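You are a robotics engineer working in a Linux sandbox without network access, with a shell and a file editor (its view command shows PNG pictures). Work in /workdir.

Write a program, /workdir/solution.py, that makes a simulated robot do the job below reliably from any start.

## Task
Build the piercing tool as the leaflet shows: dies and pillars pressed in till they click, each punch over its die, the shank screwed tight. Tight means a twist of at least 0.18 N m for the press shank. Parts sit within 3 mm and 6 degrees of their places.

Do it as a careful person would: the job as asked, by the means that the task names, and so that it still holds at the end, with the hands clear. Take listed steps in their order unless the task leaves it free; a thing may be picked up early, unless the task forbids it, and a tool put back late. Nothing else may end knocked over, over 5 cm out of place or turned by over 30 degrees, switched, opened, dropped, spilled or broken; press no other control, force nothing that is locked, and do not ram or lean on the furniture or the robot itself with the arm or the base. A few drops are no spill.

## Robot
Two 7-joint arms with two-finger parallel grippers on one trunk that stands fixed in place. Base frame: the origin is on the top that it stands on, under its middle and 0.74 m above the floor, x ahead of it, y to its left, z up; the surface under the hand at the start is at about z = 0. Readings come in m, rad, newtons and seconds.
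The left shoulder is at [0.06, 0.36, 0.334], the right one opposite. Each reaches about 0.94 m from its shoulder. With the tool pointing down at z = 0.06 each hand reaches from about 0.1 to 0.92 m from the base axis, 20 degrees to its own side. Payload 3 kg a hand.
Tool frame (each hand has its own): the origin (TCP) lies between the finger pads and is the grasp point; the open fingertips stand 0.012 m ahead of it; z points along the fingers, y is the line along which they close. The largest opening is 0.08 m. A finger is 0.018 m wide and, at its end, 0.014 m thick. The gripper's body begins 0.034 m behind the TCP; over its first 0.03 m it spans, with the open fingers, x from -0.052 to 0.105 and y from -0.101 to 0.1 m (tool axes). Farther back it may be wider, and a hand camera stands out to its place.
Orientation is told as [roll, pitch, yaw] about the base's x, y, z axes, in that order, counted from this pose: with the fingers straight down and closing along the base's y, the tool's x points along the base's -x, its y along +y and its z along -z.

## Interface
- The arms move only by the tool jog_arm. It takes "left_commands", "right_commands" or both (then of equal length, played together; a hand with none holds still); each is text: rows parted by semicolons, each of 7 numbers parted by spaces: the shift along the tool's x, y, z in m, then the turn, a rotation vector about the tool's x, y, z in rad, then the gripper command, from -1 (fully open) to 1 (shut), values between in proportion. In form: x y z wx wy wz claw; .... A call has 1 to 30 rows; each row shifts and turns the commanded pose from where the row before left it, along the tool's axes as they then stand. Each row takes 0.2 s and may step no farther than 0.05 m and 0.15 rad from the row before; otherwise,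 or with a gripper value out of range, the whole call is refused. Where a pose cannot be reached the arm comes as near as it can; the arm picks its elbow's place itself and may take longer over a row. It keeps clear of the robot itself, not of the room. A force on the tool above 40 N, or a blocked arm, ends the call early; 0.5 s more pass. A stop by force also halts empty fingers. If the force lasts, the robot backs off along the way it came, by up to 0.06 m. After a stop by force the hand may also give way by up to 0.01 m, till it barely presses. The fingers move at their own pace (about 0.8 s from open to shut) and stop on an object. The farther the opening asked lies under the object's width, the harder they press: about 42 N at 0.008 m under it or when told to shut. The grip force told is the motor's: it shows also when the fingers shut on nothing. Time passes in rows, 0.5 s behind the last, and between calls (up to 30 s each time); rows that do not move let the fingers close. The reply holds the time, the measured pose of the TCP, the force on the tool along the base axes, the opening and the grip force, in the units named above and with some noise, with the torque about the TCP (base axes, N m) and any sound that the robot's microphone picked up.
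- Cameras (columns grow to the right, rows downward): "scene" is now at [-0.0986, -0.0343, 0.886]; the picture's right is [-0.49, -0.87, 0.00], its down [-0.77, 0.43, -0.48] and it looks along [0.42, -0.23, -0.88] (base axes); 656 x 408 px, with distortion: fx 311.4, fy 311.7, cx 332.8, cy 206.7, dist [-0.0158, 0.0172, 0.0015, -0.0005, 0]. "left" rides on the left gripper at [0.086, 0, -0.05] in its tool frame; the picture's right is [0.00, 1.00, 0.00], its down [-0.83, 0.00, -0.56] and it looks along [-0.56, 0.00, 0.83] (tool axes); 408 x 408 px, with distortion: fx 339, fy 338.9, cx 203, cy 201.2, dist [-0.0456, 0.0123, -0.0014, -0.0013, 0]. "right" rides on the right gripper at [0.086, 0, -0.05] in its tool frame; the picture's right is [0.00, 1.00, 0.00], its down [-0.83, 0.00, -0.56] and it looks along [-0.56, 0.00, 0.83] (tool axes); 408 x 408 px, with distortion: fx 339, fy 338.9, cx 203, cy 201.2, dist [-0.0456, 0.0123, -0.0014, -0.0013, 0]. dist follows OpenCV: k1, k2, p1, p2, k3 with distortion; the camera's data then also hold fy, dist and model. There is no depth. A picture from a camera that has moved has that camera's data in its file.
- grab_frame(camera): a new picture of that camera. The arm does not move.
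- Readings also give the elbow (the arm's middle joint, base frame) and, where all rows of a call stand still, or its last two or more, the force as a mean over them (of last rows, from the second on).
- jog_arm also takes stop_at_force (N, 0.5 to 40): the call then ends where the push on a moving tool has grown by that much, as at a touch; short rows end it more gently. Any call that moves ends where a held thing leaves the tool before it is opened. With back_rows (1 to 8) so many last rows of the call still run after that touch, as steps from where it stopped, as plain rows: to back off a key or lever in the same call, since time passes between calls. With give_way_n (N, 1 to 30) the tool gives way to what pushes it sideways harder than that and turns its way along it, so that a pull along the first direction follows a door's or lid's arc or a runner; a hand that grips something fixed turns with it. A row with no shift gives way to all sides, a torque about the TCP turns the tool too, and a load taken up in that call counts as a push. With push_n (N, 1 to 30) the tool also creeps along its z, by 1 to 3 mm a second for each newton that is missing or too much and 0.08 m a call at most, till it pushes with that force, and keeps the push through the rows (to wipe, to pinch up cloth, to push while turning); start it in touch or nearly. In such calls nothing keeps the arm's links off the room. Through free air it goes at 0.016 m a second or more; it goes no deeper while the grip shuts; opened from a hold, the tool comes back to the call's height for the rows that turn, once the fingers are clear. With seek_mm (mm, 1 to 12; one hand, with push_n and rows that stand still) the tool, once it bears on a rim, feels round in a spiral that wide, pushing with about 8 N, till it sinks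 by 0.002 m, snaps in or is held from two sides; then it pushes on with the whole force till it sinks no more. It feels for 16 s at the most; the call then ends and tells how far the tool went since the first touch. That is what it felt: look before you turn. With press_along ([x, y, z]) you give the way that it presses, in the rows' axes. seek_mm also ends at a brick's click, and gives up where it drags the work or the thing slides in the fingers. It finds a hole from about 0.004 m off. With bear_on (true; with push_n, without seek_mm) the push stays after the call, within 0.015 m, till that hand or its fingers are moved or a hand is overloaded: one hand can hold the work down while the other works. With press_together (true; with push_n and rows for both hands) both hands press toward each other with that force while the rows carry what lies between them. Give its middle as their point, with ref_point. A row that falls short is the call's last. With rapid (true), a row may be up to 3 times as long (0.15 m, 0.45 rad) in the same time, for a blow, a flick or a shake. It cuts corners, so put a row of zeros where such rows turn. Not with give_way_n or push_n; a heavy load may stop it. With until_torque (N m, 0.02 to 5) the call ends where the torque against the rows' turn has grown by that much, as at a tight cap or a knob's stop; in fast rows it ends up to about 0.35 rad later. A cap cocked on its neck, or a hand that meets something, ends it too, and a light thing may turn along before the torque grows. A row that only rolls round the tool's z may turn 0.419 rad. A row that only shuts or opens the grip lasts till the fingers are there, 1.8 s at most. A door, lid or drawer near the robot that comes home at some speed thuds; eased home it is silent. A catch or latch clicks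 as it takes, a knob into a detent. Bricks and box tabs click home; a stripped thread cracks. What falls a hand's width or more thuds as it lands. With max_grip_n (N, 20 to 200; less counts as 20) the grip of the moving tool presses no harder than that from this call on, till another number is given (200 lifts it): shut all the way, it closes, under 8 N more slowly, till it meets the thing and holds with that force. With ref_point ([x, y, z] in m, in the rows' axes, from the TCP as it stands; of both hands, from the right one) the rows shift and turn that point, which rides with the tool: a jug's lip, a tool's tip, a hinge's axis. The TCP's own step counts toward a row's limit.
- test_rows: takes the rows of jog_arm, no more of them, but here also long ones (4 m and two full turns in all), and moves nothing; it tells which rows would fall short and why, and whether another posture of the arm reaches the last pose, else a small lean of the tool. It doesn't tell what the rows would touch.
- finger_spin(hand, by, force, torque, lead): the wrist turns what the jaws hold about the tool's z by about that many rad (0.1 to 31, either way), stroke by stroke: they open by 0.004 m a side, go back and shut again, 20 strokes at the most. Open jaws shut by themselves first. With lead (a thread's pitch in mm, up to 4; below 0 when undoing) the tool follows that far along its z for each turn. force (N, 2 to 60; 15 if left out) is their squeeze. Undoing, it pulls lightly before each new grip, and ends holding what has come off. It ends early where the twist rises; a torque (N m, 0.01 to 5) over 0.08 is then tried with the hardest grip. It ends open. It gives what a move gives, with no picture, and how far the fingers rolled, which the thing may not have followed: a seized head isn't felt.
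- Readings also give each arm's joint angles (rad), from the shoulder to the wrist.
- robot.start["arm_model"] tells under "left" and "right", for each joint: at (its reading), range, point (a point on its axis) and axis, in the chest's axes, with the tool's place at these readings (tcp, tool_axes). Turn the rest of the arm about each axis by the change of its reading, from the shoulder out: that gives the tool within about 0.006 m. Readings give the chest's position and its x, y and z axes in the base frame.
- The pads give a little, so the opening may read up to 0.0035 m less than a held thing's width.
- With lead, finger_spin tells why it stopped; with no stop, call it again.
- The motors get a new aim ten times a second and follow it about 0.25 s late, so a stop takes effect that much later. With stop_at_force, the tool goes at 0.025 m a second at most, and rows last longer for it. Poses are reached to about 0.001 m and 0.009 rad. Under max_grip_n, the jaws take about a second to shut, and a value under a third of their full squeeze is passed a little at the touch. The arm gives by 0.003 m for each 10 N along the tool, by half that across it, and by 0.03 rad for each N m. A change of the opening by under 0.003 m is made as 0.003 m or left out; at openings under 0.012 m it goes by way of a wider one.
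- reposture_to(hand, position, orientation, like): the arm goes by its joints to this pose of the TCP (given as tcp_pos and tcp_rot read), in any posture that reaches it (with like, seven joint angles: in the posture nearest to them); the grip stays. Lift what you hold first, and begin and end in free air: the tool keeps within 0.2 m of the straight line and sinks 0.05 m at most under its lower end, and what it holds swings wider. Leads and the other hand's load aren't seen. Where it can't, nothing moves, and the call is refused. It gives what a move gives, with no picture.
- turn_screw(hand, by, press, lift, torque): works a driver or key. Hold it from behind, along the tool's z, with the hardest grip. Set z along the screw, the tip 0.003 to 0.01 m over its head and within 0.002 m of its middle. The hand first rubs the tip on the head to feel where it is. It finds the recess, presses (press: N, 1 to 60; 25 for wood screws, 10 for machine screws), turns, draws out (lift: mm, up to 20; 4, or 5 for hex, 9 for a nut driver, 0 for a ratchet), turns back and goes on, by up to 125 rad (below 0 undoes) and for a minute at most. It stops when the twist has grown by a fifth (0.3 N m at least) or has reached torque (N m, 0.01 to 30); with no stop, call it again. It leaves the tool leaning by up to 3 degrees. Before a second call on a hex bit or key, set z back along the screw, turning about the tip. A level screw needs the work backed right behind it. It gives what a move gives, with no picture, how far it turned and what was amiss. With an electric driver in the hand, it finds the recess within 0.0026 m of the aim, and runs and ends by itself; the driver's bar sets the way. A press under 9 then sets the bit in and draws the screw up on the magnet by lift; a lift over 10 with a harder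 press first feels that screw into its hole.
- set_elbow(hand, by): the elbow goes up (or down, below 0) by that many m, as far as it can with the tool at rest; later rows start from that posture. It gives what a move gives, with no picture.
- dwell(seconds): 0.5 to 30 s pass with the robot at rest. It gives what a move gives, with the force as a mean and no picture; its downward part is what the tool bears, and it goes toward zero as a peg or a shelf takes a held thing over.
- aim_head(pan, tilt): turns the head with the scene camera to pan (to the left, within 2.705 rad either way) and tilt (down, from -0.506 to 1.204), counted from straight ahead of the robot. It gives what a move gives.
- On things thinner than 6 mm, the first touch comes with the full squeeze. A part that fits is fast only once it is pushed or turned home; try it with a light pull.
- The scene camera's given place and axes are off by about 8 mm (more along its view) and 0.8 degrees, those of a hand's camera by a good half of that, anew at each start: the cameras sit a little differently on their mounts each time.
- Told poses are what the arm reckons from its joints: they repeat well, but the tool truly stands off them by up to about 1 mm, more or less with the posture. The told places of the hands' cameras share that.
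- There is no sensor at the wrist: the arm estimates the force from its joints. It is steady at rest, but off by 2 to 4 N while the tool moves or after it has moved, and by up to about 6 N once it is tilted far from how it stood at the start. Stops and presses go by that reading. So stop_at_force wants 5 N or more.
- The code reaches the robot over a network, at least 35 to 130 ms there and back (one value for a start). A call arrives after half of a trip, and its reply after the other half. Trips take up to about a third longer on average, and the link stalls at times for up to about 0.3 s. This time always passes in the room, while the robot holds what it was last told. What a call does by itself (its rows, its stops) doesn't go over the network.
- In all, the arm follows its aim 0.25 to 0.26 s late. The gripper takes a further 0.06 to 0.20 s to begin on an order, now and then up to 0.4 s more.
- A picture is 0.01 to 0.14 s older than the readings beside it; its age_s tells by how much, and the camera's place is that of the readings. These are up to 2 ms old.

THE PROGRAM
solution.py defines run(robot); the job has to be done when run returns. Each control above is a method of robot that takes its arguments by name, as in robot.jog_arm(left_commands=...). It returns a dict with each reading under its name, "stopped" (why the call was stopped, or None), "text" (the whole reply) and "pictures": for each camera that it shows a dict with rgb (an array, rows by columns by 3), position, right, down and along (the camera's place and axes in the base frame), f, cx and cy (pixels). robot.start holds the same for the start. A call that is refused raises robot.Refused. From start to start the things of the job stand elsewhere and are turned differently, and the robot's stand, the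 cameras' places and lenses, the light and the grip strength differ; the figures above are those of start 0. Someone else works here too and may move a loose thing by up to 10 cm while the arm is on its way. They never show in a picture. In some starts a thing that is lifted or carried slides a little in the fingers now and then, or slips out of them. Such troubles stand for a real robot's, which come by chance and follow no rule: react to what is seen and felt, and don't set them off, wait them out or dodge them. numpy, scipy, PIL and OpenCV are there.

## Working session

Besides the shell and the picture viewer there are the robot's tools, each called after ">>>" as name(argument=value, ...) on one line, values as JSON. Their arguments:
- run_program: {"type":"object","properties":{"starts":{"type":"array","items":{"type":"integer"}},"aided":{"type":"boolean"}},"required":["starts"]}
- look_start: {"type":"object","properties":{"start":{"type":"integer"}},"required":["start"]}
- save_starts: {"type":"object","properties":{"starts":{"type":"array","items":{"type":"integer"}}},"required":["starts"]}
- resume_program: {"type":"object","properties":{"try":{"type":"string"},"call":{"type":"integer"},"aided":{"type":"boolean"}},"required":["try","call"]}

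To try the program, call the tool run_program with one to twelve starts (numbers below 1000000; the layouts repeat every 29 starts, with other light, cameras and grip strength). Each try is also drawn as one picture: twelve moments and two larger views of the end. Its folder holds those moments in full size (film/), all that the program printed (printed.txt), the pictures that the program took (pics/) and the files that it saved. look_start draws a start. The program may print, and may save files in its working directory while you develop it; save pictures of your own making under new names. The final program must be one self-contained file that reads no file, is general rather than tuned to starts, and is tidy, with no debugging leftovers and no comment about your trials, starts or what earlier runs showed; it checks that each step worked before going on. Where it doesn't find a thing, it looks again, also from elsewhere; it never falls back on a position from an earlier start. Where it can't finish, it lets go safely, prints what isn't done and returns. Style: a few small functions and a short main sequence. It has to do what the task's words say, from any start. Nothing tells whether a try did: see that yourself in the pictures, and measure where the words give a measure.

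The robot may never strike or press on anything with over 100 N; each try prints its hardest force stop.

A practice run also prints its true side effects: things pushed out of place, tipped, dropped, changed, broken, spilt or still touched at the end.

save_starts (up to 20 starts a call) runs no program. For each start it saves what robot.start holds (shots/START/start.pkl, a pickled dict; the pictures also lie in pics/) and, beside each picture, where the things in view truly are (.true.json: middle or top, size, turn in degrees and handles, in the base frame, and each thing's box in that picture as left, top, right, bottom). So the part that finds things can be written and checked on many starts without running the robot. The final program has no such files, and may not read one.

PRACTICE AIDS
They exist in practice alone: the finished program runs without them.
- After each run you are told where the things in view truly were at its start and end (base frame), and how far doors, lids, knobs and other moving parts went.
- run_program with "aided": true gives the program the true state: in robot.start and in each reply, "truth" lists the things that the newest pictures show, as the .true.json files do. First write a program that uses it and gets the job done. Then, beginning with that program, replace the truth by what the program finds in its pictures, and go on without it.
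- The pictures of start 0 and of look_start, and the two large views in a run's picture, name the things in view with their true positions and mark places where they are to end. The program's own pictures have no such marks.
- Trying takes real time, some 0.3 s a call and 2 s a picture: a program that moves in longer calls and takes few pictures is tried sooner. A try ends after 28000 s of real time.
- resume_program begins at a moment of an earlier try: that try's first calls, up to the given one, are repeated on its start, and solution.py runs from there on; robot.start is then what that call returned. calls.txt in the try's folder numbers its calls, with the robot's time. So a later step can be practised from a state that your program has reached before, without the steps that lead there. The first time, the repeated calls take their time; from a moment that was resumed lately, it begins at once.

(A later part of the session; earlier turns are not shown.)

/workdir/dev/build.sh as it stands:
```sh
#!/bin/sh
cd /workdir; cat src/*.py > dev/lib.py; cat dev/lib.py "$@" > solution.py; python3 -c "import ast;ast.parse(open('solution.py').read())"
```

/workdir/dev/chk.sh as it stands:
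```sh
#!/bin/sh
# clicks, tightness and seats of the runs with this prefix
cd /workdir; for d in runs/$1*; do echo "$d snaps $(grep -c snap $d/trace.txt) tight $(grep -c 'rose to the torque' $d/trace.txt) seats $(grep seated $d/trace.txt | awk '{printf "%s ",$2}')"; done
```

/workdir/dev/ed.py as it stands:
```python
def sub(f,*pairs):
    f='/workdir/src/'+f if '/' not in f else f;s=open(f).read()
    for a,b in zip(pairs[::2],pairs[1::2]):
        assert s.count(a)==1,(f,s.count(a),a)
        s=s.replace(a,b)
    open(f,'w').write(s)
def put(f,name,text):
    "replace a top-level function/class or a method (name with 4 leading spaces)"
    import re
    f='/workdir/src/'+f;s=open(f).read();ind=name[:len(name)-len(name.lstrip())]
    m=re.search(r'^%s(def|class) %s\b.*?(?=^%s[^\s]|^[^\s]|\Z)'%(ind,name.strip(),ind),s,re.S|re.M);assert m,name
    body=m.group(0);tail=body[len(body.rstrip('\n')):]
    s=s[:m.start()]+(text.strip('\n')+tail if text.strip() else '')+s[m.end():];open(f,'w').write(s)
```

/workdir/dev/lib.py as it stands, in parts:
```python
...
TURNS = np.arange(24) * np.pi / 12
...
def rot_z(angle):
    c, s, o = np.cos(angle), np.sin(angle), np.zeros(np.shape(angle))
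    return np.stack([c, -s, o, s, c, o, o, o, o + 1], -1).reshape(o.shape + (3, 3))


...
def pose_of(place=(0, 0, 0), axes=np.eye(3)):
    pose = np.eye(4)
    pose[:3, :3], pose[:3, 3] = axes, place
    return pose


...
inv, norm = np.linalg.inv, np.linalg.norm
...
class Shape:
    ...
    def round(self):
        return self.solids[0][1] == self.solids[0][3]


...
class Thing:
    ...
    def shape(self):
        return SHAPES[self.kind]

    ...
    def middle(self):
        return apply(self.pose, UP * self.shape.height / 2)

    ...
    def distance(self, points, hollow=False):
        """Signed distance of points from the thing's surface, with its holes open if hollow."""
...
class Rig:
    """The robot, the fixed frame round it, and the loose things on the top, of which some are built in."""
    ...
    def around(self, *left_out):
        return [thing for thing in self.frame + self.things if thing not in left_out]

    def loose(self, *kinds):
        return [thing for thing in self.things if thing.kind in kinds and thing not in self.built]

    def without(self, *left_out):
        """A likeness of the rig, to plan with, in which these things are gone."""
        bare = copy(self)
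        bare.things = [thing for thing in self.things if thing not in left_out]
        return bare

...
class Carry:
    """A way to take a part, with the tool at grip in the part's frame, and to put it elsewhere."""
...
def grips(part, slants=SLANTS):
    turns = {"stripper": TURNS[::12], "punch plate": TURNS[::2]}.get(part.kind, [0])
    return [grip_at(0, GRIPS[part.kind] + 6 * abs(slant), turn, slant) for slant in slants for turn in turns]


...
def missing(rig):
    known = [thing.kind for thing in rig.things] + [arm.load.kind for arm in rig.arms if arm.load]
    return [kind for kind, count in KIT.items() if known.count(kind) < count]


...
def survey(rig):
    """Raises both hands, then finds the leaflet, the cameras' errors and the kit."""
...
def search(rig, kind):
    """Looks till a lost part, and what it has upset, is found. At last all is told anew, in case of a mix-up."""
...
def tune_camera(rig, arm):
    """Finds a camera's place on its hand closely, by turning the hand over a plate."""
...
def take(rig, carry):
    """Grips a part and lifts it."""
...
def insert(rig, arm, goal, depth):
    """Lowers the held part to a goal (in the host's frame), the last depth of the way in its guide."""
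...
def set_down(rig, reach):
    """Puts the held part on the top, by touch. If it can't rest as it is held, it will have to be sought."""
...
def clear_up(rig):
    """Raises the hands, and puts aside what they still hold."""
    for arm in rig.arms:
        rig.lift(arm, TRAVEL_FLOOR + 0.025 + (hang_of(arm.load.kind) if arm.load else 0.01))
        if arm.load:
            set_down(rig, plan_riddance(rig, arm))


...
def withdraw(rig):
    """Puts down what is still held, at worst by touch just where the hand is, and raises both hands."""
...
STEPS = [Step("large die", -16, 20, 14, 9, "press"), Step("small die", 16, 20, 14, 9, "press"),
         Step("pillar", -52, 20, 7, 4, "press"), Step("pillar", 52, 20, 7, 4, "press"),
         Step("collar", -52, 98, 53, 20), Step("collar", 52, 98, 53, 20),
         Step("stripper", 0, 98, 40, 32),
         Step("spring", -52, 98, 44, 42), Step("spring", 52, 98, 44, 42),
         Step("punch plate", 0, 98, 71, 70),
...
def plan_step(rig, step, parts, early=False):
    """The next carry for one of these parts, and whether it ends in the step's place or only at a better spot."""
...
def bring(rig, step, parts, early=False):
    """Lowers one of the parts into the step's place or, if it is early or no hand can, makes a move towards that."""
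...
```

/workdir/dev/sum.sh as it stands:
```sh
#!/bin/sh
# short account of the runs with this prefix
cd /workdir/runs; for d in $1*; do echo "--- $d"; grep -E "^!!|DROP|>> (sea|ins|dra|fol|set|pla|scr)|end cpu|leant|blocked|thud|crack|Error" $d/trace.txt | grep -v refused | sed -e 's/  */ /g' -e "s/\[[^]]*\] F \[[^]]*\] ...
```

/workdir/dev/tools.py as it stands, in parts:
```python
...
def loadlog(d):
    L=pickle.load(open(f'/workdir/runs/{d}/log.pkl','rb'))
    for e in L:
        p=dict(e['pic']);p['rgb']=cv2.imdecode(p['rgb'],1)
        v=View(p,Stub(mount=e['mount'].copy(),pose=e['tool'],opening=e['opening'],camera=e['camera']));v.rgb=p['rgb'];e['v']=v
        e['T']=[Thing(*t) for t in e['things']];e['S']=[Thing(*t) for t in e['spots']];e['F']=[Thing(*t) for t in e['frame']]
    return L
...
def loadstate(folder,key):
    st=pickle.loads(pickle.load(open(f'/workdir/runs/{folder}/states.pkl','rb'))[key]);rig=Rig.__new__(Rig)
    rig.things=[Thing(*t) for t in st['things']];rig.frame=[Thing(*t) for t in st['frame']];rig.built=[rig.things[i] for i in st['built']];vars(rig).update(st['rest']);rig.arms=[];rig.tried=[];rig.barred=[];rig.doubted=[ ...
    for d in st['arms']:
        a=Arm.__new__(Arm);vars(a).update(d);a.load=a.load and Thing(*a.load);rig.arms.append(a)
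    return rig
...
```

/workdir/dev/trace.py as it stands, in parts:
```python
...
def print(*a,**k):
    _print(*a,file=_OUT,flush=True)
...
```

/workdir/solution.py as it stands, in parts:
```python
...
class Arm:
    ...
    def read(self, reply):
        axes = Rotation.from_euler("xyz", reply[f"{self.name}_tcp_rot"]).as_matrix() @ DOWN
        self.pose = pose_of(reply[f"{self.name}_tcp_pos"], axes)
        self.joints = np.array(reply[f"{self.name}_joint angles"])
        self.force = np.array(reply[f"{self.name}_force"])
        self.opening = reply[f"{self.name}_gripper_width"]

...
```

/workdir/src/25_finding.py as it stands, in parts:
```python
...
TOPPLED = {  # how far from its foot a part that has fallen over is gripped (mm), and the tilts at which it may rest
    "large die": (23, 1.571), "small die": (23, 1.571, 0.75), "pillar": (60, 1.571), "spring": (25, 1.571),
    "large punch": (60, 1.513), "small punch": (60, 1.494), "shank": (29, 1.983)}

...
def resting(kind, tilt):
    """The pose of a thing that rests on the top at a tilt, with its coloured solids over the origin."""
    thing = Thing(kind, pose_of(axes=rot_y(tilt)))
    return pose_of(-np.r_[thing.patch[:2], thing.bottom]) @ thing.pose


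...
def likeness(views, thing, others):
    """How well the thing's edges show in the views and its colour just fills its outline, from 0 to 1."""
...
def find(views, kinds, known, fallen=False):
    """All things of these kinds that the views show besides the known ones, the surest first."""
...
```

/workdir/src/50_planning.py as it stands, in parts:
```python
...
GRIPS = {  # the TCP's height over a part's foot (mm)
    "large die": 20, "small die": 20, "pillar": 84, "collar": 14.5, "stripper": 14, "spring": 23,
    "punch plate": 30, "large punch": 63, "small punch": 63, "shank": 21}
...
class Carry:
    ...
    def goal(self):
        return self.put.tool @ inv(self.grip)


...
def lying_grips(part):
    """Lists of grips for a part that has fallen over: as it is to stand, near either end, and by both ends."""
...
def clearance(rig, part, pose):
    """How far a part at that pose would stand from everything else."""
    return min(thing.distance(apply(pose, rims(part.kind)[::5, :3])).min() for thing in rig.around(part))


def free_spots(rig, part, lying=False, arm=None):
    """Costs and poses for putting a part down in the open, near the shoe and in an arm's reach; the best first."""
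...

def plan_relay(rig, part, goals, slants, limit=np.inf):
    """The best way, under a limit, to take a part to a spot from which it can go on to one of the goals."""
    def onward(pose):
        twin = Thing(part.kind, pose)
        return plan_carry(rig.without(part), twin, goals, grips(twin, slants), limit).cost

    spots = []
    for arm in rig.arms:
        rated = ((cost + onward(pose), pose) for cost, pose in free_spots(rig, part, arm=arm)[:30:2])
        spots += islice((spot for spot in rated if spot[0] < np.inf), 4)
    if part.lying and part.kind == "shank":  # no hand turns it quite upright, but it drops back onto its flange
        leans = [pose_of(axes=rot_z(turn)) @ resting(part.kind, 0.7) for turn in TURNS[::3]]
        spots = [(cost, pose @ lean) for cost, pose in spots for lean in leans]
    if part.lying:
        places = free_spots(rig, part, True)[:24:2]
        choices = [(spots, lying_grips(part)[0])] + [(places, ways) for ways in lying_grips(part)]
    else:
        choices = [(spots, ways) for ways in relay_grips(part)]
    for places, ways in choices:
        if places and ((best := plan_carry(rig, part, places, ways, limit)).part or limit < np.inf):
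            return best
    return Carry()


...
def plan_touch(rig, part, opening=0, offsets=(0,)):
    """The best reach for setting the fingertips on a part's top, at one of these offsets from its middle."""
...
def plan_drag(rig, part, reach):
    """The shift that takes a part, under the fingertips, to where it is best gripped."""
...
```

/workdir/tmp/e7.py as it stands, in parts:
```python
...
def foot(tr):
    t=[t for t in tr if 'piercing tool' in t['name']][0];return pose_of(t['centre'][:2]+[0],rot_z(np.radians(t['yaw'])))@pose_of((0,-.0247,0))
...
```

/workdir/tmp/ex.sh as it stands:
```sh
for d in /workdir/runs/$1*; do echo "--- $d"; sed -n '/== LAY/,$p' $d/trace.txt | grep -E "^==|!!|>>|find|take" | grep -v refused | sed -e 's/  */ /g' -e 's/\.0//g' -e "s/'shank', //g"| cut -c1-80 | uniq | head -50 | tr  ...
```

View /workdir/tmp/b.png

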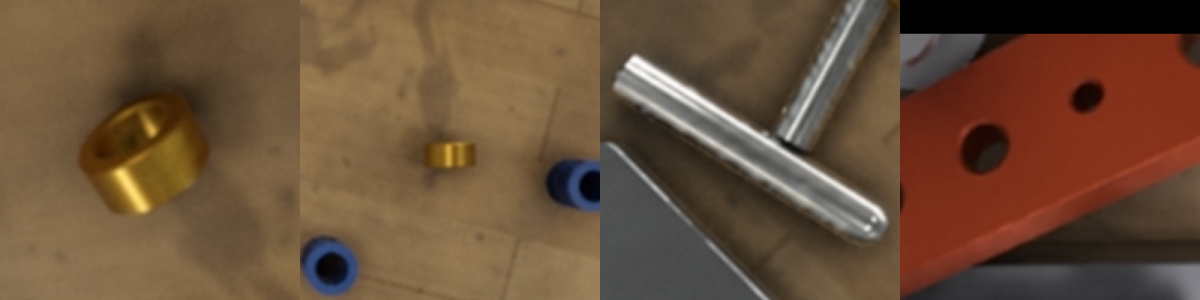

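```bash
cd /workdir/dev && python3 - <<'EOF'
from ed import *
sub('25_finding.py','''    "large die": (23, 1.571), "small die": (23, 1.571, 0.75), "pillar": (60, 1.571), "spring": (25, 1.571),
    "large punch": (60, 1.513), "small punch": (60, 1.494), "shank": (29, 1.983)}''',
'''    "large die": (23, 1.571), "small die": (23, 1.571, 0.75), "pillar": (60, 1.571), "collar": (10, 1.571),
    "spring": (25, 1.571), "large punch": (60, 1.513), "small punch": (60, 1.494), "shank": (29, 1.983)}''')
sub('50_planning.py','''    if part.lying and part.kind == "shank":  # no hand turns it quite upright, but it drops back onto its flange
        leans = [pose_of(axes=rot_z(turn)) @ resting(part.kind, 0.7) for turn in TURNS[::3]]
        spots = [(cost, pose @ lean) for cost, pose in spots for lean in leans]
    if part.lying:
        places = free_spots(rig, part, True)[:24:2]
        choices = [(spots, lying_grips(part)[0])] + [(places, ways) for ways in lying_grips(part)]
''','''    if part.lying:
        choices = [(places, lying_grips(part)[0]) for places in (spots, leaning(part, spots))]
        choices += product([free_spots(rig, part, True)[:24:2]], lying_grips(part))
''','''def plan_relay(''','''def leaning(part, spots):
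    """The spots for a squat part, tilted no farther than that it drops back onto its foot."""
    lean = resting(part.kind, 0.7 * np.arctan2(part.shape.width, part.shape.height))
    return [(cost, pose @ pose_of(axes=rot_z(turn)) @ lean)
            for cost, pose in spots for turn in TURNS[::3] if part.shape.height < 0.04]


def plan_relay(''')
EOF
cd ..; sh dev/build.sh dev/trace.py; python3 - <<'EOF'
import sys;sys.path.insert(0,'/workdir/dev')
from tools import *
L=[e for e in loadlog('049_start226') if 510<e['call']<530]
rig=loadstate('049_start226','T510')
for e in L[:3]:
    f=find([e['v']],['collar'],rig.around(),True);print(e['call'],[(round(likeness([e['v']],t,rig.around()),2),t.middle.round(3),t.lying) for t in f])
f=find([e['v'] for e in L[:2]],['collar'],rig.around(),True)[0];rig.things.append(f);t0=time.time()
c,fin=plan_step(rig,STEPS[5],[f]);print(c.cost,fin,np.arcsin(c.take.tool[2,0]),np.arcsin(c.put.tool[2,0]),c.goal[2,2],time.time()-t0)
rig=loadstate('049_start224','T605');p=rig.loose('pillar')[0]
near=[e for e in rig.loose(*GRIPS) if e is not p and e.distance(p.middle)<e.top+.04];print([(e.kind,e.middle.round(3),e.lying) for e in near],clearance(rig,p,p.pose))
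for e in near:
    own=next(o for o in STEPS if o.kind==e.kind);print(e.kind,plan_step(rig,own,[e],early=True)[0].cost)
bare=rig.without(*near);print(plan_step(bare,STEPS[3],[p],early=True)[0].cost)
for r,q in (bare,p),(rig,near[0]):
  try:
    half=q.shape.height/2;reach=plan_touch(r,q,0,np.linspace(-1,1,5)*(half-.012));print(plan_drag(r,q,reach))
  except Trouble as t: print(t)
EOF
```

```text
513 [(np.float64(0.7), array([0.219, 0.273, 0.013]), np.True_)]
516 [(np.float64(0.68), array([0.219, 0.274, 0.013]), np.True_)]
520 [(np.float64(0.55), array([0.219, 0.274, 0.013]), np.True_)]
4.786966144292509 False -0.2509999999999999 0.523128014142949 0.6989471972347694 31.239999771118164
[('large punch', array([0.152, 0.232, 0.009]), np.True_)] 0.014739999721164139
large punch 11.206846482369286
inf
the pillar is hemmed in
[-0.0354 -0.0354  0.    ]
```

```bash
cd /workdir; cat > dev/exp_lay.py <<'EOF'
_plan_carry=plan_carry
def plan_carry(rig,part,goals,ways,limit=np.inf):
    return Carry() if part.lying and goals[0][1][2,2]>.99 else _plan_carry(rig,part,goals,ways,limit)
def _run(robot):
    rig=Rig(robot);survey(rig)
    for k,kind in enumerate(['collar','collar','large die','spring','small die']):
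        step=next(s for s in STEPS if s.kind==kind)
        if not rig.loose(kind): continue
        rig.tried=[];part=rig.loose(kind)[0]
        spots=[(c,p@pose_of(axes=rot_z(t))@resting(kind,1.35)) for c,p in free_spots(rig,part)[k:30:5] for t in TURNS[k*2%8::8] if min(norm((a.shoulder-p[:3,3])[:2]) for a in rig.arms)>.27]
        carry=plan_carry(rig,part,spots,grips(part,[-.5]))
        print('== LAY',kind,carry.cost)
        if carry.part is None: continue
        if not carry.take.arm.tuned: tune_camera(rig,carry.take.arm)
        with suppress(Trouble): take(rig,carry);set_down(rig,carry.put)
        for _ in range(4):
            try:
                clear_up(rig)
                if kind in missing(rig): search(rig,kind)
                if not (lying:=[p for p in rig.loose(kind) if p.lying]): print('== UPRIGHT');break
                bring(rig,step,lying,early=True)
            except Loss: break
            except Trouble: pass
    withdraw(rig)
EOF
sh dev/build.sh dev/trace.py dev/exp_lay.py
```

```text
(no output)
```

>>> run_program(starts=[226], aided=true)

```text
start 226: the program ran to its end; ended at 809 s after 367 calls; force stops 0; side effects: none; picture: runs/050_start226/film.png
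truly, at the start (base frame, m): die shoe middle [0.403, 0.186, 0.01], turned -31.0 degrees; stripper collar middle [0.309, -0.09, 0.006], turned -130.0 degrees; blue die spring middle [0.236, 0.19, 0.014], turned 179.0 degrees; stripper collar middle [0.201, 0.281, 0.006], turned -115.0 degrees; blue die spring middle [0.267, 0.326, 0.014], turned 84.0 degrees; large piercing punch middle [0.498, 0.478, 0.031], turned -100.0 degrees; small piercing punch middle [0.346, 0.48, 0.031], turned -121.0 degrees; black stripper plate middle [0.163, 0.104, 0.005], turned -123.0 degrees; orange punch plate middle [0.298, 0.042, 0.018], turned 29.0 degrees; guide pillar middle [0.558, 0.444, 0.052], turned -133.0 degrees; guide pillar middle [0.522, 0.406, 0.052], turned -133.0 degrees; large die button middle [0.295, 0.162, 0.01], turned -177.0 degrees; small die button middle [0.587, 0.217, 0.01], turned -61.0 degrees; press shank middle [0.667, 0.321, 0.018], turned 151.0 degrees; piercing tool leaflet middle [0.62, 0.038, 0.133], turned -135.0 degrees; pillar and punch holder middle [0.505, 0.387, 0.012], turned -133.0 degrees
truly, at the end (base frame, m):
```

```bash
cd /workdir; sh tmp/ex.sh 050
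```

```text
--- /workdir/runs/050_start226
== LAY collar 8.328508631160954; take left collar [309.5 -89.5 0. ] slant -0.50 cost 1.9+6.4; >> set_down #86; >> search #96; find [('collar', 0.74, [273, -87, 13], 90)]; >> inspect #105; find [('collar', 0.56, [279, -75, 13], 90)]; take left collar [278.2 -75.2 13. ] slant -00 cost 0+4.6; >> set_down #125; >> search #134; find [('collar', 0.64, [312, -85, 0], 0)];== UPRIGHT;== LAY collar 12.436269751127224; take right collar [200.9 281.8 0. ] slant -0.50 cost 2.9+9.6; >> set_down #176; >> search #186; find [('collar', 0.67, [560, 269, 13], 90)]; >> inspect #189; find [('collar', 0.56, [559, 269, 13], 90)]; take right collar [558.7 281.5 13. ] slant -0.25 cost 1.9+3.7; >> set_down #209; >> search #218; find [('collar', 0.8, [326, 394, 0], 0)];== UPRIGHT;== LAY large die 5.659550159844285; take right large die [295.8 162.7 0. ] slant -0.50 cost 1.6+4;!! #229 the large die is not where it was; >> search #230; find [('large die', 0.75, [239, 116, 0], 0)];== UPRIGHT;== LAY spring 6.778052730552632; take right spring [267.2 326.2 0. ] slant -0.50 cost 1.4+5.3; >> set_down #245; >> search #255; find [('spring', 0.84, [373, 311, 13], 90)]; >> inspect #258; find [('spring', 0.72, [349, 326, 13], 90)]; take right spring [373.5 311.6 13. ] slant -0.25 cost 0.8+3.1; >> set_down #278; >> search #288; find [('spring', 0.7, [296, 284, 0], 0)];== UPRIGHT;== LAY small die 8.580585458823313; take left small die [586.6 217.5 0. ] slant -0.50 cost 1.6+6.9; >> set_down #307; >> search #319; find [('small die', 0.89, [354, -173, 9], 90)]; >> inspect #328; find [('small die', 0.68, [364, -155, 9], 90)]; take left small die [ 354.7 -171.6 9. ] slant -00 cost 0.8+6.3;
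```

```bash
cd /workdir; grep -E "^==|!!|>>|find|take" runs/050_start226/trace.txt | tail -6 | cut -c1-100; sh dev/build.sh dev/trace.py; cp -r src tmp/src_v051
```

```text
  take left small die [ 354.7 -171.6    9. ] slant -0.00 cost 0.8+6.3
  >> set_down #350
  >> search #361
  find [('small die', 0.84, [563.0, 248.0, 0.0], 0)]
== UPRIGHT
  >> withdraw #364
```

>>> run_program(starts=[227,228,229,230,231], aided=true)

```text
start 227: the program ran to its end; ended at 1508 s after 649 calls; force stops 1, the hardest at 40 N; side effects: none; picture: runs/051_start227/film.png
truly, at the start (base frame, m): die shoe middle [0.337, 0.229, 0.01], turned -132.0 degrees; stripper collar middle [0.118, 0.174, 0.006], turned 116.0 degrees; blue die spring middle [0.338, 0.474, 0.014], turned 47.0 degrees; stripper collar middle [0.071, 0.112, 0.006], turned 136.0 degrees; blue die spring middle [0.394, 0.061, 0.014], turned 61.0 degrees; large piercing punch middle [0.496, 0.193, 0.031], turned -87.0 degrees; small piercing punch middle [0.555, 0.276, 0.031], turned 150.0 degrees; black stripper plate middle [0.259, 0.339, 0.005], turned 149.0 degrees; orange punch plate middle [0.259, 0.045, 0.018], turned -26.0 degrees; guide pillar middle [0.571, 0.46, 0.052], turned -129.0 degrees; guide pillar middle [0.538, 0.419, 0.052], turned -129.0 degrees; large die button middle [0.481, 0.249, 0.01], turned -99.0 degrees; small die button middle [0.411, 0.411, 0.01], turned -8.0 degrees; press shank middle [0.204, 0.246, 0.018], turned 26.0 degrees; piercing tool leaflet middle [0.583, 0.053, 0.133], turned -132.0 degrees; pillar and punch holder middle [0.522, 0.399, 0.012], turned -129.0 degrees
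truly, at the end (base frame, m): die shoe middle [0.337, 0.229, 0.01], turned -132.0 degrees; blue die spring middle [0.302, 0.191, 0.056], turned -11.0 degrees; blue die spring middle [0.372, 0.268, 0.056], turned 110.0 degrees; black stripper plate middle [0.337, 0.229, 0.037], turned -132.0 degrees; orange punch plate middle [0.337, 0.229, 0.088], turned -132.0 degrees; guide pillar middle [0.372, 0.268, 0.051], turned -102.0 degrees; guide pillar middle [0.302, 0.191, 0.051], turned -168.0 degrees; large die button middle [0.348, 0.241, 0.019], turned 165.0 degrees; small die button middle [0.326, 0.218, 0.019], turned 84.0 degrees; press shank middle [0.337, 0.229, 0.114], turned 114.0 degrees

start 228: the program ran to its end; ended at 1647 s after 717 calls; force stops 1, the hardest at 47 N; side effects: none; picture: runs/051_start228/film.png
truly, at the start (base frame, m): die shoe middle [0.244, -0.389, 0.01], turned -151.0 degrees; stripper collar middle [0.402, -0.427, 0.006], turned 116.0 degrees; blue die spring middle [0.23, -0.274, 0.014], turned -145.0 degrees; stripper collar middle [0.302, -0.542, 0.006], turned 68.0 degrees; blue die spring middle [0.56, -0.269, 0.014], turned -39.0 degrees; large piercing punch middle [0.429, -0.259, 0.031], turned 131.0 degrees; small piercing punch middle [0.35, -0.111, 0.031], turned 92.0 degrees; black stripper plate middle [0.37, -0.312, 0.005], turned -52.0 degrees; orange punch plate middle [0.575, -0.414, 0.018], turned -17.0 degrees; guide pillar middle [0.037, -0.103, 0.052], turned -8.0 degrees; guide pillar middle [0.088, -0.11, 0.052], turned -8.0 degrees; large die button middle [0.263, 0.075, 0.01], turned 76.0 degrees; small die button middle [0.184, 0.111, 0.01], turned -93.0 degrees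; press shank middle [0.318, -0.177, 0.018], turned -4.0 degrees; piercing tool leaflet middle [0.605, -0.079, 0.133], turned -44.0 degrees
truly, at the end (base frame, m): die shoe middle [0.244, -0.39, 0.01], turned -151.0 degrees; large piercing punch middle [0.258, -0.381, 0.065], turned 11.0 degrees; small piercing punch middle [0.23, -0.397, 0.065], turned 179.0 degrees; black stripper plate middle [0.244, -0.389, 0.037], turned -151.0 degrees; orange punch plate middle [0.244, -0.39, 0.088], turned -151.0 degrees; guide pillar middle [0.198, -0.415, 0.051], turned 117.0 degrees; guide pillar middle [0.289, -0.364, 0.051], turned 29.0 degrees; press shank middle [0.244, -0.39, 0.114], turned -127.0 degrees

start 229: the program ran to its end; ended at 1510 s after 585 calls; force stops 1, the hardest at 40 N; side effects: none; picture: runs/051_start229/film.png
truly, at the start (base frame, m): die shoe middle [0.332, 0.233, 0.01], turned -135.0 degrees; stripper collar middle [0.243, 0.301, 0.006], turned 81.0 degrees; blue die spring middle [0.315, 0.374, 0.014], turned -28.0 degrees; stripper collar middle [0.35, 0.136, 0.006], turned 87.0 degrees; blue die spring middle [0.222, 0.108, 0.014], turned -115.0 degrees; large piercing punch middle [0.531, 0.493, 0.031], turned -53.0 degrees; small piercing punch middle [0.688, 0.335, 0.031], turned -29.0 degrees; black stripper plate middle [0.134, 0.185, 0.005], turned -140.0 degrees; orange punch plate middle [0.19, 0.01, 0.018], turned -52.0 degrees; guide pillar middle [0.535, 0.303, 0.052], turned -123.0 degrees; guide pillar middle [0.507, 0.26, 0.052], turned -123.0 degrees; large die button middle [0.48, 0.487, 0.01], turned 139.0 degrees; small die button middle [0.444, 0.318, 0.01], turned -133.0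 degrees; press shank middle [0.639, 0.224, 0.018], turned -9.0 degrees; piercing tool leaflet middle [0.48, -0.022, 0.133], turned -136.0 degrees; pillar and punch holder middle [0.493, 0.238, 0.012], turned -123.0 degrees
truly, at the end (base frame, m): die shoe middle [0.331, 0.234, 0.01], turned -136.0 degrees; blue die spring middle [0.369, 0.27, 0.056], turned 157.0 degrees; large piercing punch middle [0.343, 0.245, 0.065], turned -55.0 degrees; black stripper plate middle [0.331, 0.234, 0.037], turned -137.0 degrees; orange punch plate middle [0.331, 0.233, 0.088], turned -136.0 degrees; guide pillar middle [0.294, 0.198, 0.051], turned 54.0 degrees; guide pillar middle [0.369, 0.269, 0.051], turned 10.0 degrees; press shank middle [0.331, 0.233, 0.114], turned 179.0 degrees

start 230: the program ran to its end; ended at 1266 s after 575 calls; force stops 2, the hardest at 45 N; side effects: none; picture: runs/051_start230/film.png
truly, at the start (base frame, m): die shoe middle [0.344, -0.27, 0.01], turned -45.0 degrees; stripper collar middle [0.574, -0.315, 0.006], turned -173.0 degrees; blue die spring middle [0.233, -0.284, 0.014], turned -49.0 degrees; stripper collar middle [0.457, -0.314, 0.006], turned -19.0 degrees; blue die spring middle [0.451, -0.109, 0.014], turned 45.0 degrees; large piercing punch middle [0.407, -0.143, 0.031], turned 108.0 degrees; small piercing punch middle [0.077, 0.079, 0.031], turned -137.0 degrees; black stripper plate middle [0.459, -0.497, 0.005], turned 31.0 degrees; orange punch plate middle [0.378, -0.438, 0.018], turned -144.0 degrees; guide pillar middle [0.123, -0.091, 0.052], turned -57.0 degrees; guide pillar middle [0.151, -0.135, 0.052], turned -57.0 degrees; large die button middle [0.326, -0.08, 0.01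], turned -19.0 degrees; small die button middle [0.448, -0.242, 0.01], turned -103.0 degrees; press shank middle [0.257, -0.391, 0.018], turned -81.0 degrees; piercing tool leaflet middle [0.616, -0.062, 0.133], turned -50.0 degrees
truly, at the end (base frame, m): die shoe middle [0.344, -0.271, 0.01], turned -46.0 degrees; blue die spring middle [0.308, -0.233, 0.056], turned -59.0 degrees; large piercing punch middle [0.333, -0.26, 0.065], turned 152.0 degrees; black stripper plate middle [0.344, -0.271, 0.037], turned -46.0 degrees; orange punch plate middle [0.344, -0.271, 0.088], turned -45.0 degrees; guide pillar middle [0.38, -0.308, 0.051], turned 15.0 degrees; guide pillar middle [0.308, -0.234, 0.051], turned 0.0 degrees; press shank middle [0.344, -0.271, 0.114], turned 49.0 degrees

start 231: the program ran to its end; ended at 1422 s after 616 calls; force stops 1, the hardest at 40 N; side effects: none; picture: runs/051_start231/film.png
truly, at the start (base frame, m): die shoe middle [0.261, 0.446, 0.01], turned 164.0 degrees; stripper collar middle [0.385, 0.181, 0.006], turned -13.0 degrees; blue die spring middle [0.351, 0.098, 0.014], turned 47.0 degrees; stripper collar middle [0.431, 0.124, 0.006], turned 16.0 degrees; blue die spring middle [0.355, 0.255, 0.014], turned 15.0 degrees; large piercing punch middle [0.369, 0.318, 0.031], turned 38.0 degrees; small piercing punch middle [0.333, 0.016, 0.031], turned -62.0 degrees; black stripper plate middle [0.145, 0.024, 0.005], turned -145.0 degrees; orange punch plate middle [0.538, 0.268, 0.018], turned 58.0 degrees; guide pillar middle [0.56, 0.43, 0.052], turned -137.0 degrees; guide pillar middle [0.522, 0.395, 0.052], turned -137.0 degrees; large die button middle [0.234, 0.188, 0.01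], turned 21.0 degrees; small die button middle [0.401, 0.401, 0.01], turned -158.0 degrees; press shank middle [0.395, 0.528, 0.018], turned 24.0 degrees; piercing tool leaflet middle [0.522, -0.047, 0.133], turned -136.0 degrees; pillar and punch holder middle [0.503, 0.377, 0.012], turned -137.0 degrees
truly, at the end (base frame, m): die shoe middle [0.261, 0.446, 0.01], turned 164.0 degrees; large piercing punch middle [0.276, 0.442, 0.065], turned 98.0 degrees; black stripper plate middle [0.261, 0.446, 0.037], turned 164.0 degrees; orange punch plate middle [0.261, 0.446, 0.088], turned 165.0 degrees; guide pillar middle [0.211, 0.46, 0.051], turned -46.0 degrees; guide pillar middle [0.311, 0.432, 0.051], turned -136.0 degrees; press shank middle [0.261, 0.446, 0.114], turned -43.0 degrees
```

```bash
cd /workdir; sh dev/sum.sh 051; sh dev/chk.sh 051
```

```text
--- 051_start227
!! #303 the stripper slipped out; >> search #303; >> plan_clearing #307; >> drag #307; >> search #315;!! #498 the small punch slipped out; >> search #498; #499 rep r t1042  w0.0 sl1.00 {'heard': 'thud'}; >> inspect #501; >> set_down #521;end cpu291;
--- 051_start228
!! #167 the left arm did not get through; #228 jog r t459  w79.9 sl0.79 {'stopped': 'stopped in row 11 (left hand): the arm was blocked (arm near the o;!! #228 the right arm did not get through;!! #300 the collar is not where it was; >> search #301; >> set_down #388;end cpu395;
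--- 051_start229
 >> plan_clearing #50; >> drag #50; >> search #60;!! #97 the large die slipped out; >> search #97;!! #291 the collar slipped out; >> search #292;end cpu237;
--- 051_start230
end cpu208;
--- 051_start231
end cpu288;
runs/051_start227 snaps 4 tight 2 seats 0.3 0.2 0.0 -1.2 0.7 0.4 -0.0 -0.4 -0.9 tool 
runs/051_start228 snaps 4 tight 2 seats 0.0 -0.0 -0.1 0.0 0.3 0.5 -0.3 -0.2 -0.8 tool 
runs/051_start229 snaps 4 tight 2 seats -0.2 0.0 -0.1 -0.7 -0.5 -0.2 -0.0 -0.5 -0.8 tool 
runs/051_start230 snaps 4 tight 2 seats 0.3 0.3 0.0 -0.1 -0.1 0.0 -0.3 -0.5 -1.0 tool 
runs/051_start231 snaps 4 tight 2 seats 0.0 0.7 0.0 -0.2 -0.7 0.2 -0.1 -0.1 -0.5 tool 
```

```bash
cd /workdir && sh dev/build.sh && wc -l solution.py && awk 'length>120' solution.py | wc -l && grep -n "truth\|open(" solution.py | head; python3 -c "import ast;ast.parse(open('solution.py').read())"
```

```text
1779 solution.py
0
```

```bash
cd /workdir; ls runs | tail -8; cat runs/051_start228/printed.txt | tail -20; sed -n '160,172p;220,234p' runs/051_start228/calls.txt | cut -c1-260
```

```text
049_start224
049_start226
050_start226
051_start227
051_start228
051_start229
051_start230
051_start231
160 304.5 s jog_arm
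161 306.3 s reposture_to
162 307.9 s reposture_to
163 309.0 s reposture_to
164 310.2 s jog_arm
165 311.6 s jog_arm
166 312.9 s jog_arm
167 315.1 s jog_arm
168 318.6 s reposture_to
169 320.0 s reposture_to
170 322.0 s reposture_to
171 324.9 s reposture_to
172 326.4 s reposture_to
220 419.2 s jog_arm
221 420.0 s jog_arm
222 421.2 s jog_arm
223 422.0 s jog_arm
224 447.8 s jog_arm
225 449.8 s reposture_to
226 451.7 s reposture_to
227 455.8 s jog_arm
228 458.6 s jog_arm
229 486.1 s reposture_to
230 488.5 s reposture_to
231 490.3 s reposture_to
232 492.8 s reposture_to
233 494.6 s reposture_to
234 510.4 s reposture_to
```

```bash
cd /workdir && cat src/40_rig.py
```

```text
# ---------------------------------------------------------------- moving the robot

TRAVEL_FLOOR = 0.10  # nothing but the leaflet and the growing tool stands higher
FRONT = np.array([0.4, 0, 0])  # the middle of the top before the robot


class Rig:
    """The robot, the fixed frame round it, and the loose things on the top, of which some are built in."""

    def __init__(self, robot):
        self.robot, self.reply = robot, robot.start
        self.arms = [Arm(name, robot.start) for name in ("left", "right")]
        self.frame = [Thing("mast foot", np.eye(4)), MAST]
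        self.frame += [Thing(kind, pose_of(arm.shoulder * [1, 1, 0]))
                       for arm in self.arms for kind in ("arm base", "flange")]
        self.things, self.built, self.floor = [], [], 0.27
        self.fast = False  # whether the step's part has clicked, or got tight
        self.strayed = False  # whether the growing tool has to be found again
        self.tried, self.doubted = [], []  # the reaches made in this step, and things that were not as thought
        self.barred = []  # the reaches in which the robot stopped short of itself
        self.lost = FRONT  # where the step's part was last known to be
        self.dice = np.random.default_rng(0)

    @property
    def host(self):
        """The shoe or, once it is on, the punch plate: what takes the next part."""
        return [thing for thing in self.built if thing.kind in ("shoe", "punch plate")][-1]

    def other(self, arm):
        return self.arms[arm is self.arms[0]]

    def around(self, *left_out):
        return [thing for thing in self.frame + self.things if thing not in left_out]

    def loose(self, *kinds):
        return [thing for thing in self.things if thing.kind in kinds and thing not in self.built]

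    def without(self, *left_out):
        """A likeness of the rig, to plan with, in which these things are gone."""
        bare = copy(self)
        bare.things = [thing for thing in self.things if thing not in left_out]
        return bare

    def call(self, control, **arguments):
        """Calls a control, takes in the readings, checks the hold, and tells why the call was stopped."""
        try:
            self.reply = getattr(self.robot, control)(**arguments)
        except self.robot.Refused as refusal:
            raise Refusal(f"{control} was refused: {refusal}") from None
        for arm in self.arms:
            arm.read(self.reply)
        self.fast |= "snap" in str(self.reply.get("heard"))
        for arm in (arm for arm in self.arms if arm.load and arm.opening < 0.004):
            kind, arm.load, arm.aim, self.lost = arm.load.kind, None, arm.pose, arm.pose[:3, 3]
            raise Trouble(f"the {kind} slipped out")
        return self.reply["stopped"]

    def jog(self, arm, rows, **options):
        text = ";".join(" ".join(f"{value:.5f}" for value in (*row, arm.claw)) for row in rows)
        return self.call("jog_arm", **{f"{arm.name}_commands": text}, **options)

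    def grip(self, arm, opening):
        if (claw := max(1 - opening / 0.04, -1)) != arm.claw:
            arm.claw = claw
            self.jog(arm, [np.zeros(6)])

    def slide(self, arm, pose, step=0.02, **options):
        """Moves the tool straight to a pose; tells whether it got there."""
        change = inv(arm.aim) @ pose
        shift, turn = change[:3, 3], Rotation.from_matrix(change[:3, :3]).as_rotvec()
        count = int(max(norm(shift) / step, norm(turn) / 0.08)) + 1
        rows = [(*Rotation.from_rotvec(-turn * i / count).apply(shift / count), *turn / count) for i in range(count)]
        stopped = any(self.jog(arm, rows[first:first + 30], **options) for first in range(0, count, 30))
        if stopped:
            gone = unit(shift) * (apply(inv(arm.aim), arm.pose[:3, 3]) @ unit(shift))
            pose = pose_of(apply(arm.aim, gone), (arm.pose if norm(turn) > 0.005 else pose)[:3, :3])
        miss = arm.pose[:3, 3] - pose[:3, 3]
        arm.aim = arm.pose if norm(miss) > 0.004 else pose_of(0.2 * miss * (not options)) @ pose
        return not stopped and norm(miss) < 0.004

    def lift(self, arm, height):
        if height > arm.aim[2, 3] + MM:
            self.slide(arm, raised(arm.aim, height - arm.aim[2, 3]), 0.012)

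    def swing(self, arm, before, joints, splits=3):
        """Goes on to a nearby posture by the joints or, where the robot finds that too tight, in straight bits."""
        place, axes = arm.links(joints)[-1]
        try:
            reached = not self.call("reposture_to", hand=arm.name, position=place.tolist(), like=joints.tolist(),
                                    orientation=Rotation.from_matrix(axes @ DOWN).as_euler("xyz").tolist())
            arm.aim = pose_of(place, axes) if reached else arm.pose
        except Refusal:
            if splits and abs(joints - before).max() > 0.25:
                self.swing(arm, before, (before + joints) / 2, splits - 1)
                return self.swing(arm, (before + joints) / 2, joints, splits - 1)
            reached = self.slide(arm, pose_of(place, axes), 0.005, stop_at_force=15)
        if not reached:
            raise Trouble(f"the {arm.name} arm did not get through")

    def travel(self, arm, goal):
        """Goes to a posture by a way above all loose things, with the other arm parked."""
        def room(joints):
            tip, balls = placed(arm.tip_balls(), *arm.links(joints)[-1]), arm.balls(joints)
            hand, whole = np.concatenate([tip, balls[6]], -2), np.concatenate([tip, *balls[2:]], -2)
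            loose = np.minimum(gap_to_things(hand, self.things), lowest(whole) - self.floor) * 1.6
            return np.min([arm.room(joints, self.frame, other), gap_to_things(tip, self.frame), loose], axis=0)

        other = np.vstack(self.other(arm).balls(self.other(arm).joints))
        path = find_path(arm.joints, goal, room, arm.limits, self.dice)
        if path is None:
            raise Trouble(f"there is no way for the {arm.name} arm")
        for a, b in pairwise(path):
            for leg in pairwise(np.linspace(a, b, int((abs(b - a) / [1, 1, 1, 1, 1.5, 1.5, 3]).max()) + 2)):
                self.swing(arm, *leg)

    def park(self, arm, away_from):
        goal = arm.parked(away_from)
        if abs(goal - arm.joints).max() > 0.3:
            self.travel(arm, goal)

    def go(self, arm, posture):
        """Takes the other arm aside if it is in the way, then travels."""
        other, goal = self.other(arm), arm.links(posture)[-1][0]
        way = np.concatenate(arm.balls(np.linspace(arm.joints, posture, 12))[2:], -2)
        gaps, parked = (gap_between(way, np.vstack(other.balls(each))) for each in (other.joints, other.parked(goal)))
        if (np.minimum(parked, 0.1 if arm.load else 0.2) - gaps).max() > 0.015:
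            if gaps[0] < 0.09:
                self.park(arm, other.shoulder)
            self.park(other, goal)
        self.travel(arm, posture)

    def approach(self, reach, opening):
        """Opens the fingers so far and goes to the posture over a reach."""
        self.tried.append(reach)
        self.grip(reach.arm, opening)
        self.go(reach.arm, reach.posture)

    def nearest(self, place):
        return min(self.arms, key=lambda arm: norm(arm.pose[:3, 3] - place))

    def stance(self, arm, poses, start=None):
        """The cost and the posture, at the first of the tool poses, of best passing from a start through them all."""
        joints = np.array([arm.postures(pose) for pose in poses])
        with np.errstate(invalid="ignore"):
            slack = arm.slack(joints).min(0)
            usable = (slack > 0.03) & (abs(np.diff(joints, axis=0)).max((0, 2), initial=0) < 1.2)
        if not usable.any():
            return np.inf, None
        joints, slack, other = joints[:, usable], slack[usable], self.other(arm)
        room = arm.room(joints, self.frame, np.vstack(other.balls(other.parked(poses[0][:3, 3])))).min(0)
        cost = 2 * lack(slack, 0.03, 0.4) + 5 * lack(room, 0.008, 0.07) + 0.1 * (joints[0][:, [2, 4]] ** 2).sum(1)
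        if start is None:
            cost += 0.08 * norm(joints[0] - arm.joints, axis=1)
        else:
            cost += 0.2 * norm((joints[0] - start)[:, :6], axis=1) ** 2
        return cost.min(), joints[0, cost.argmin()]

    def look(self, arm):
        self.call("dwell", seconds=0.5)
        return View(self.robot.grab_frame(camera=arm.name)["pictures"][arm.name], arm)


def lack(value, least, ample):
    """0 for an ample value, rising to 1 at the least that will do, and endless below it."""
    return np.where(value < least, np.inf, np.maximum((ample - value) / (ample - least), 0) ** 2)
```

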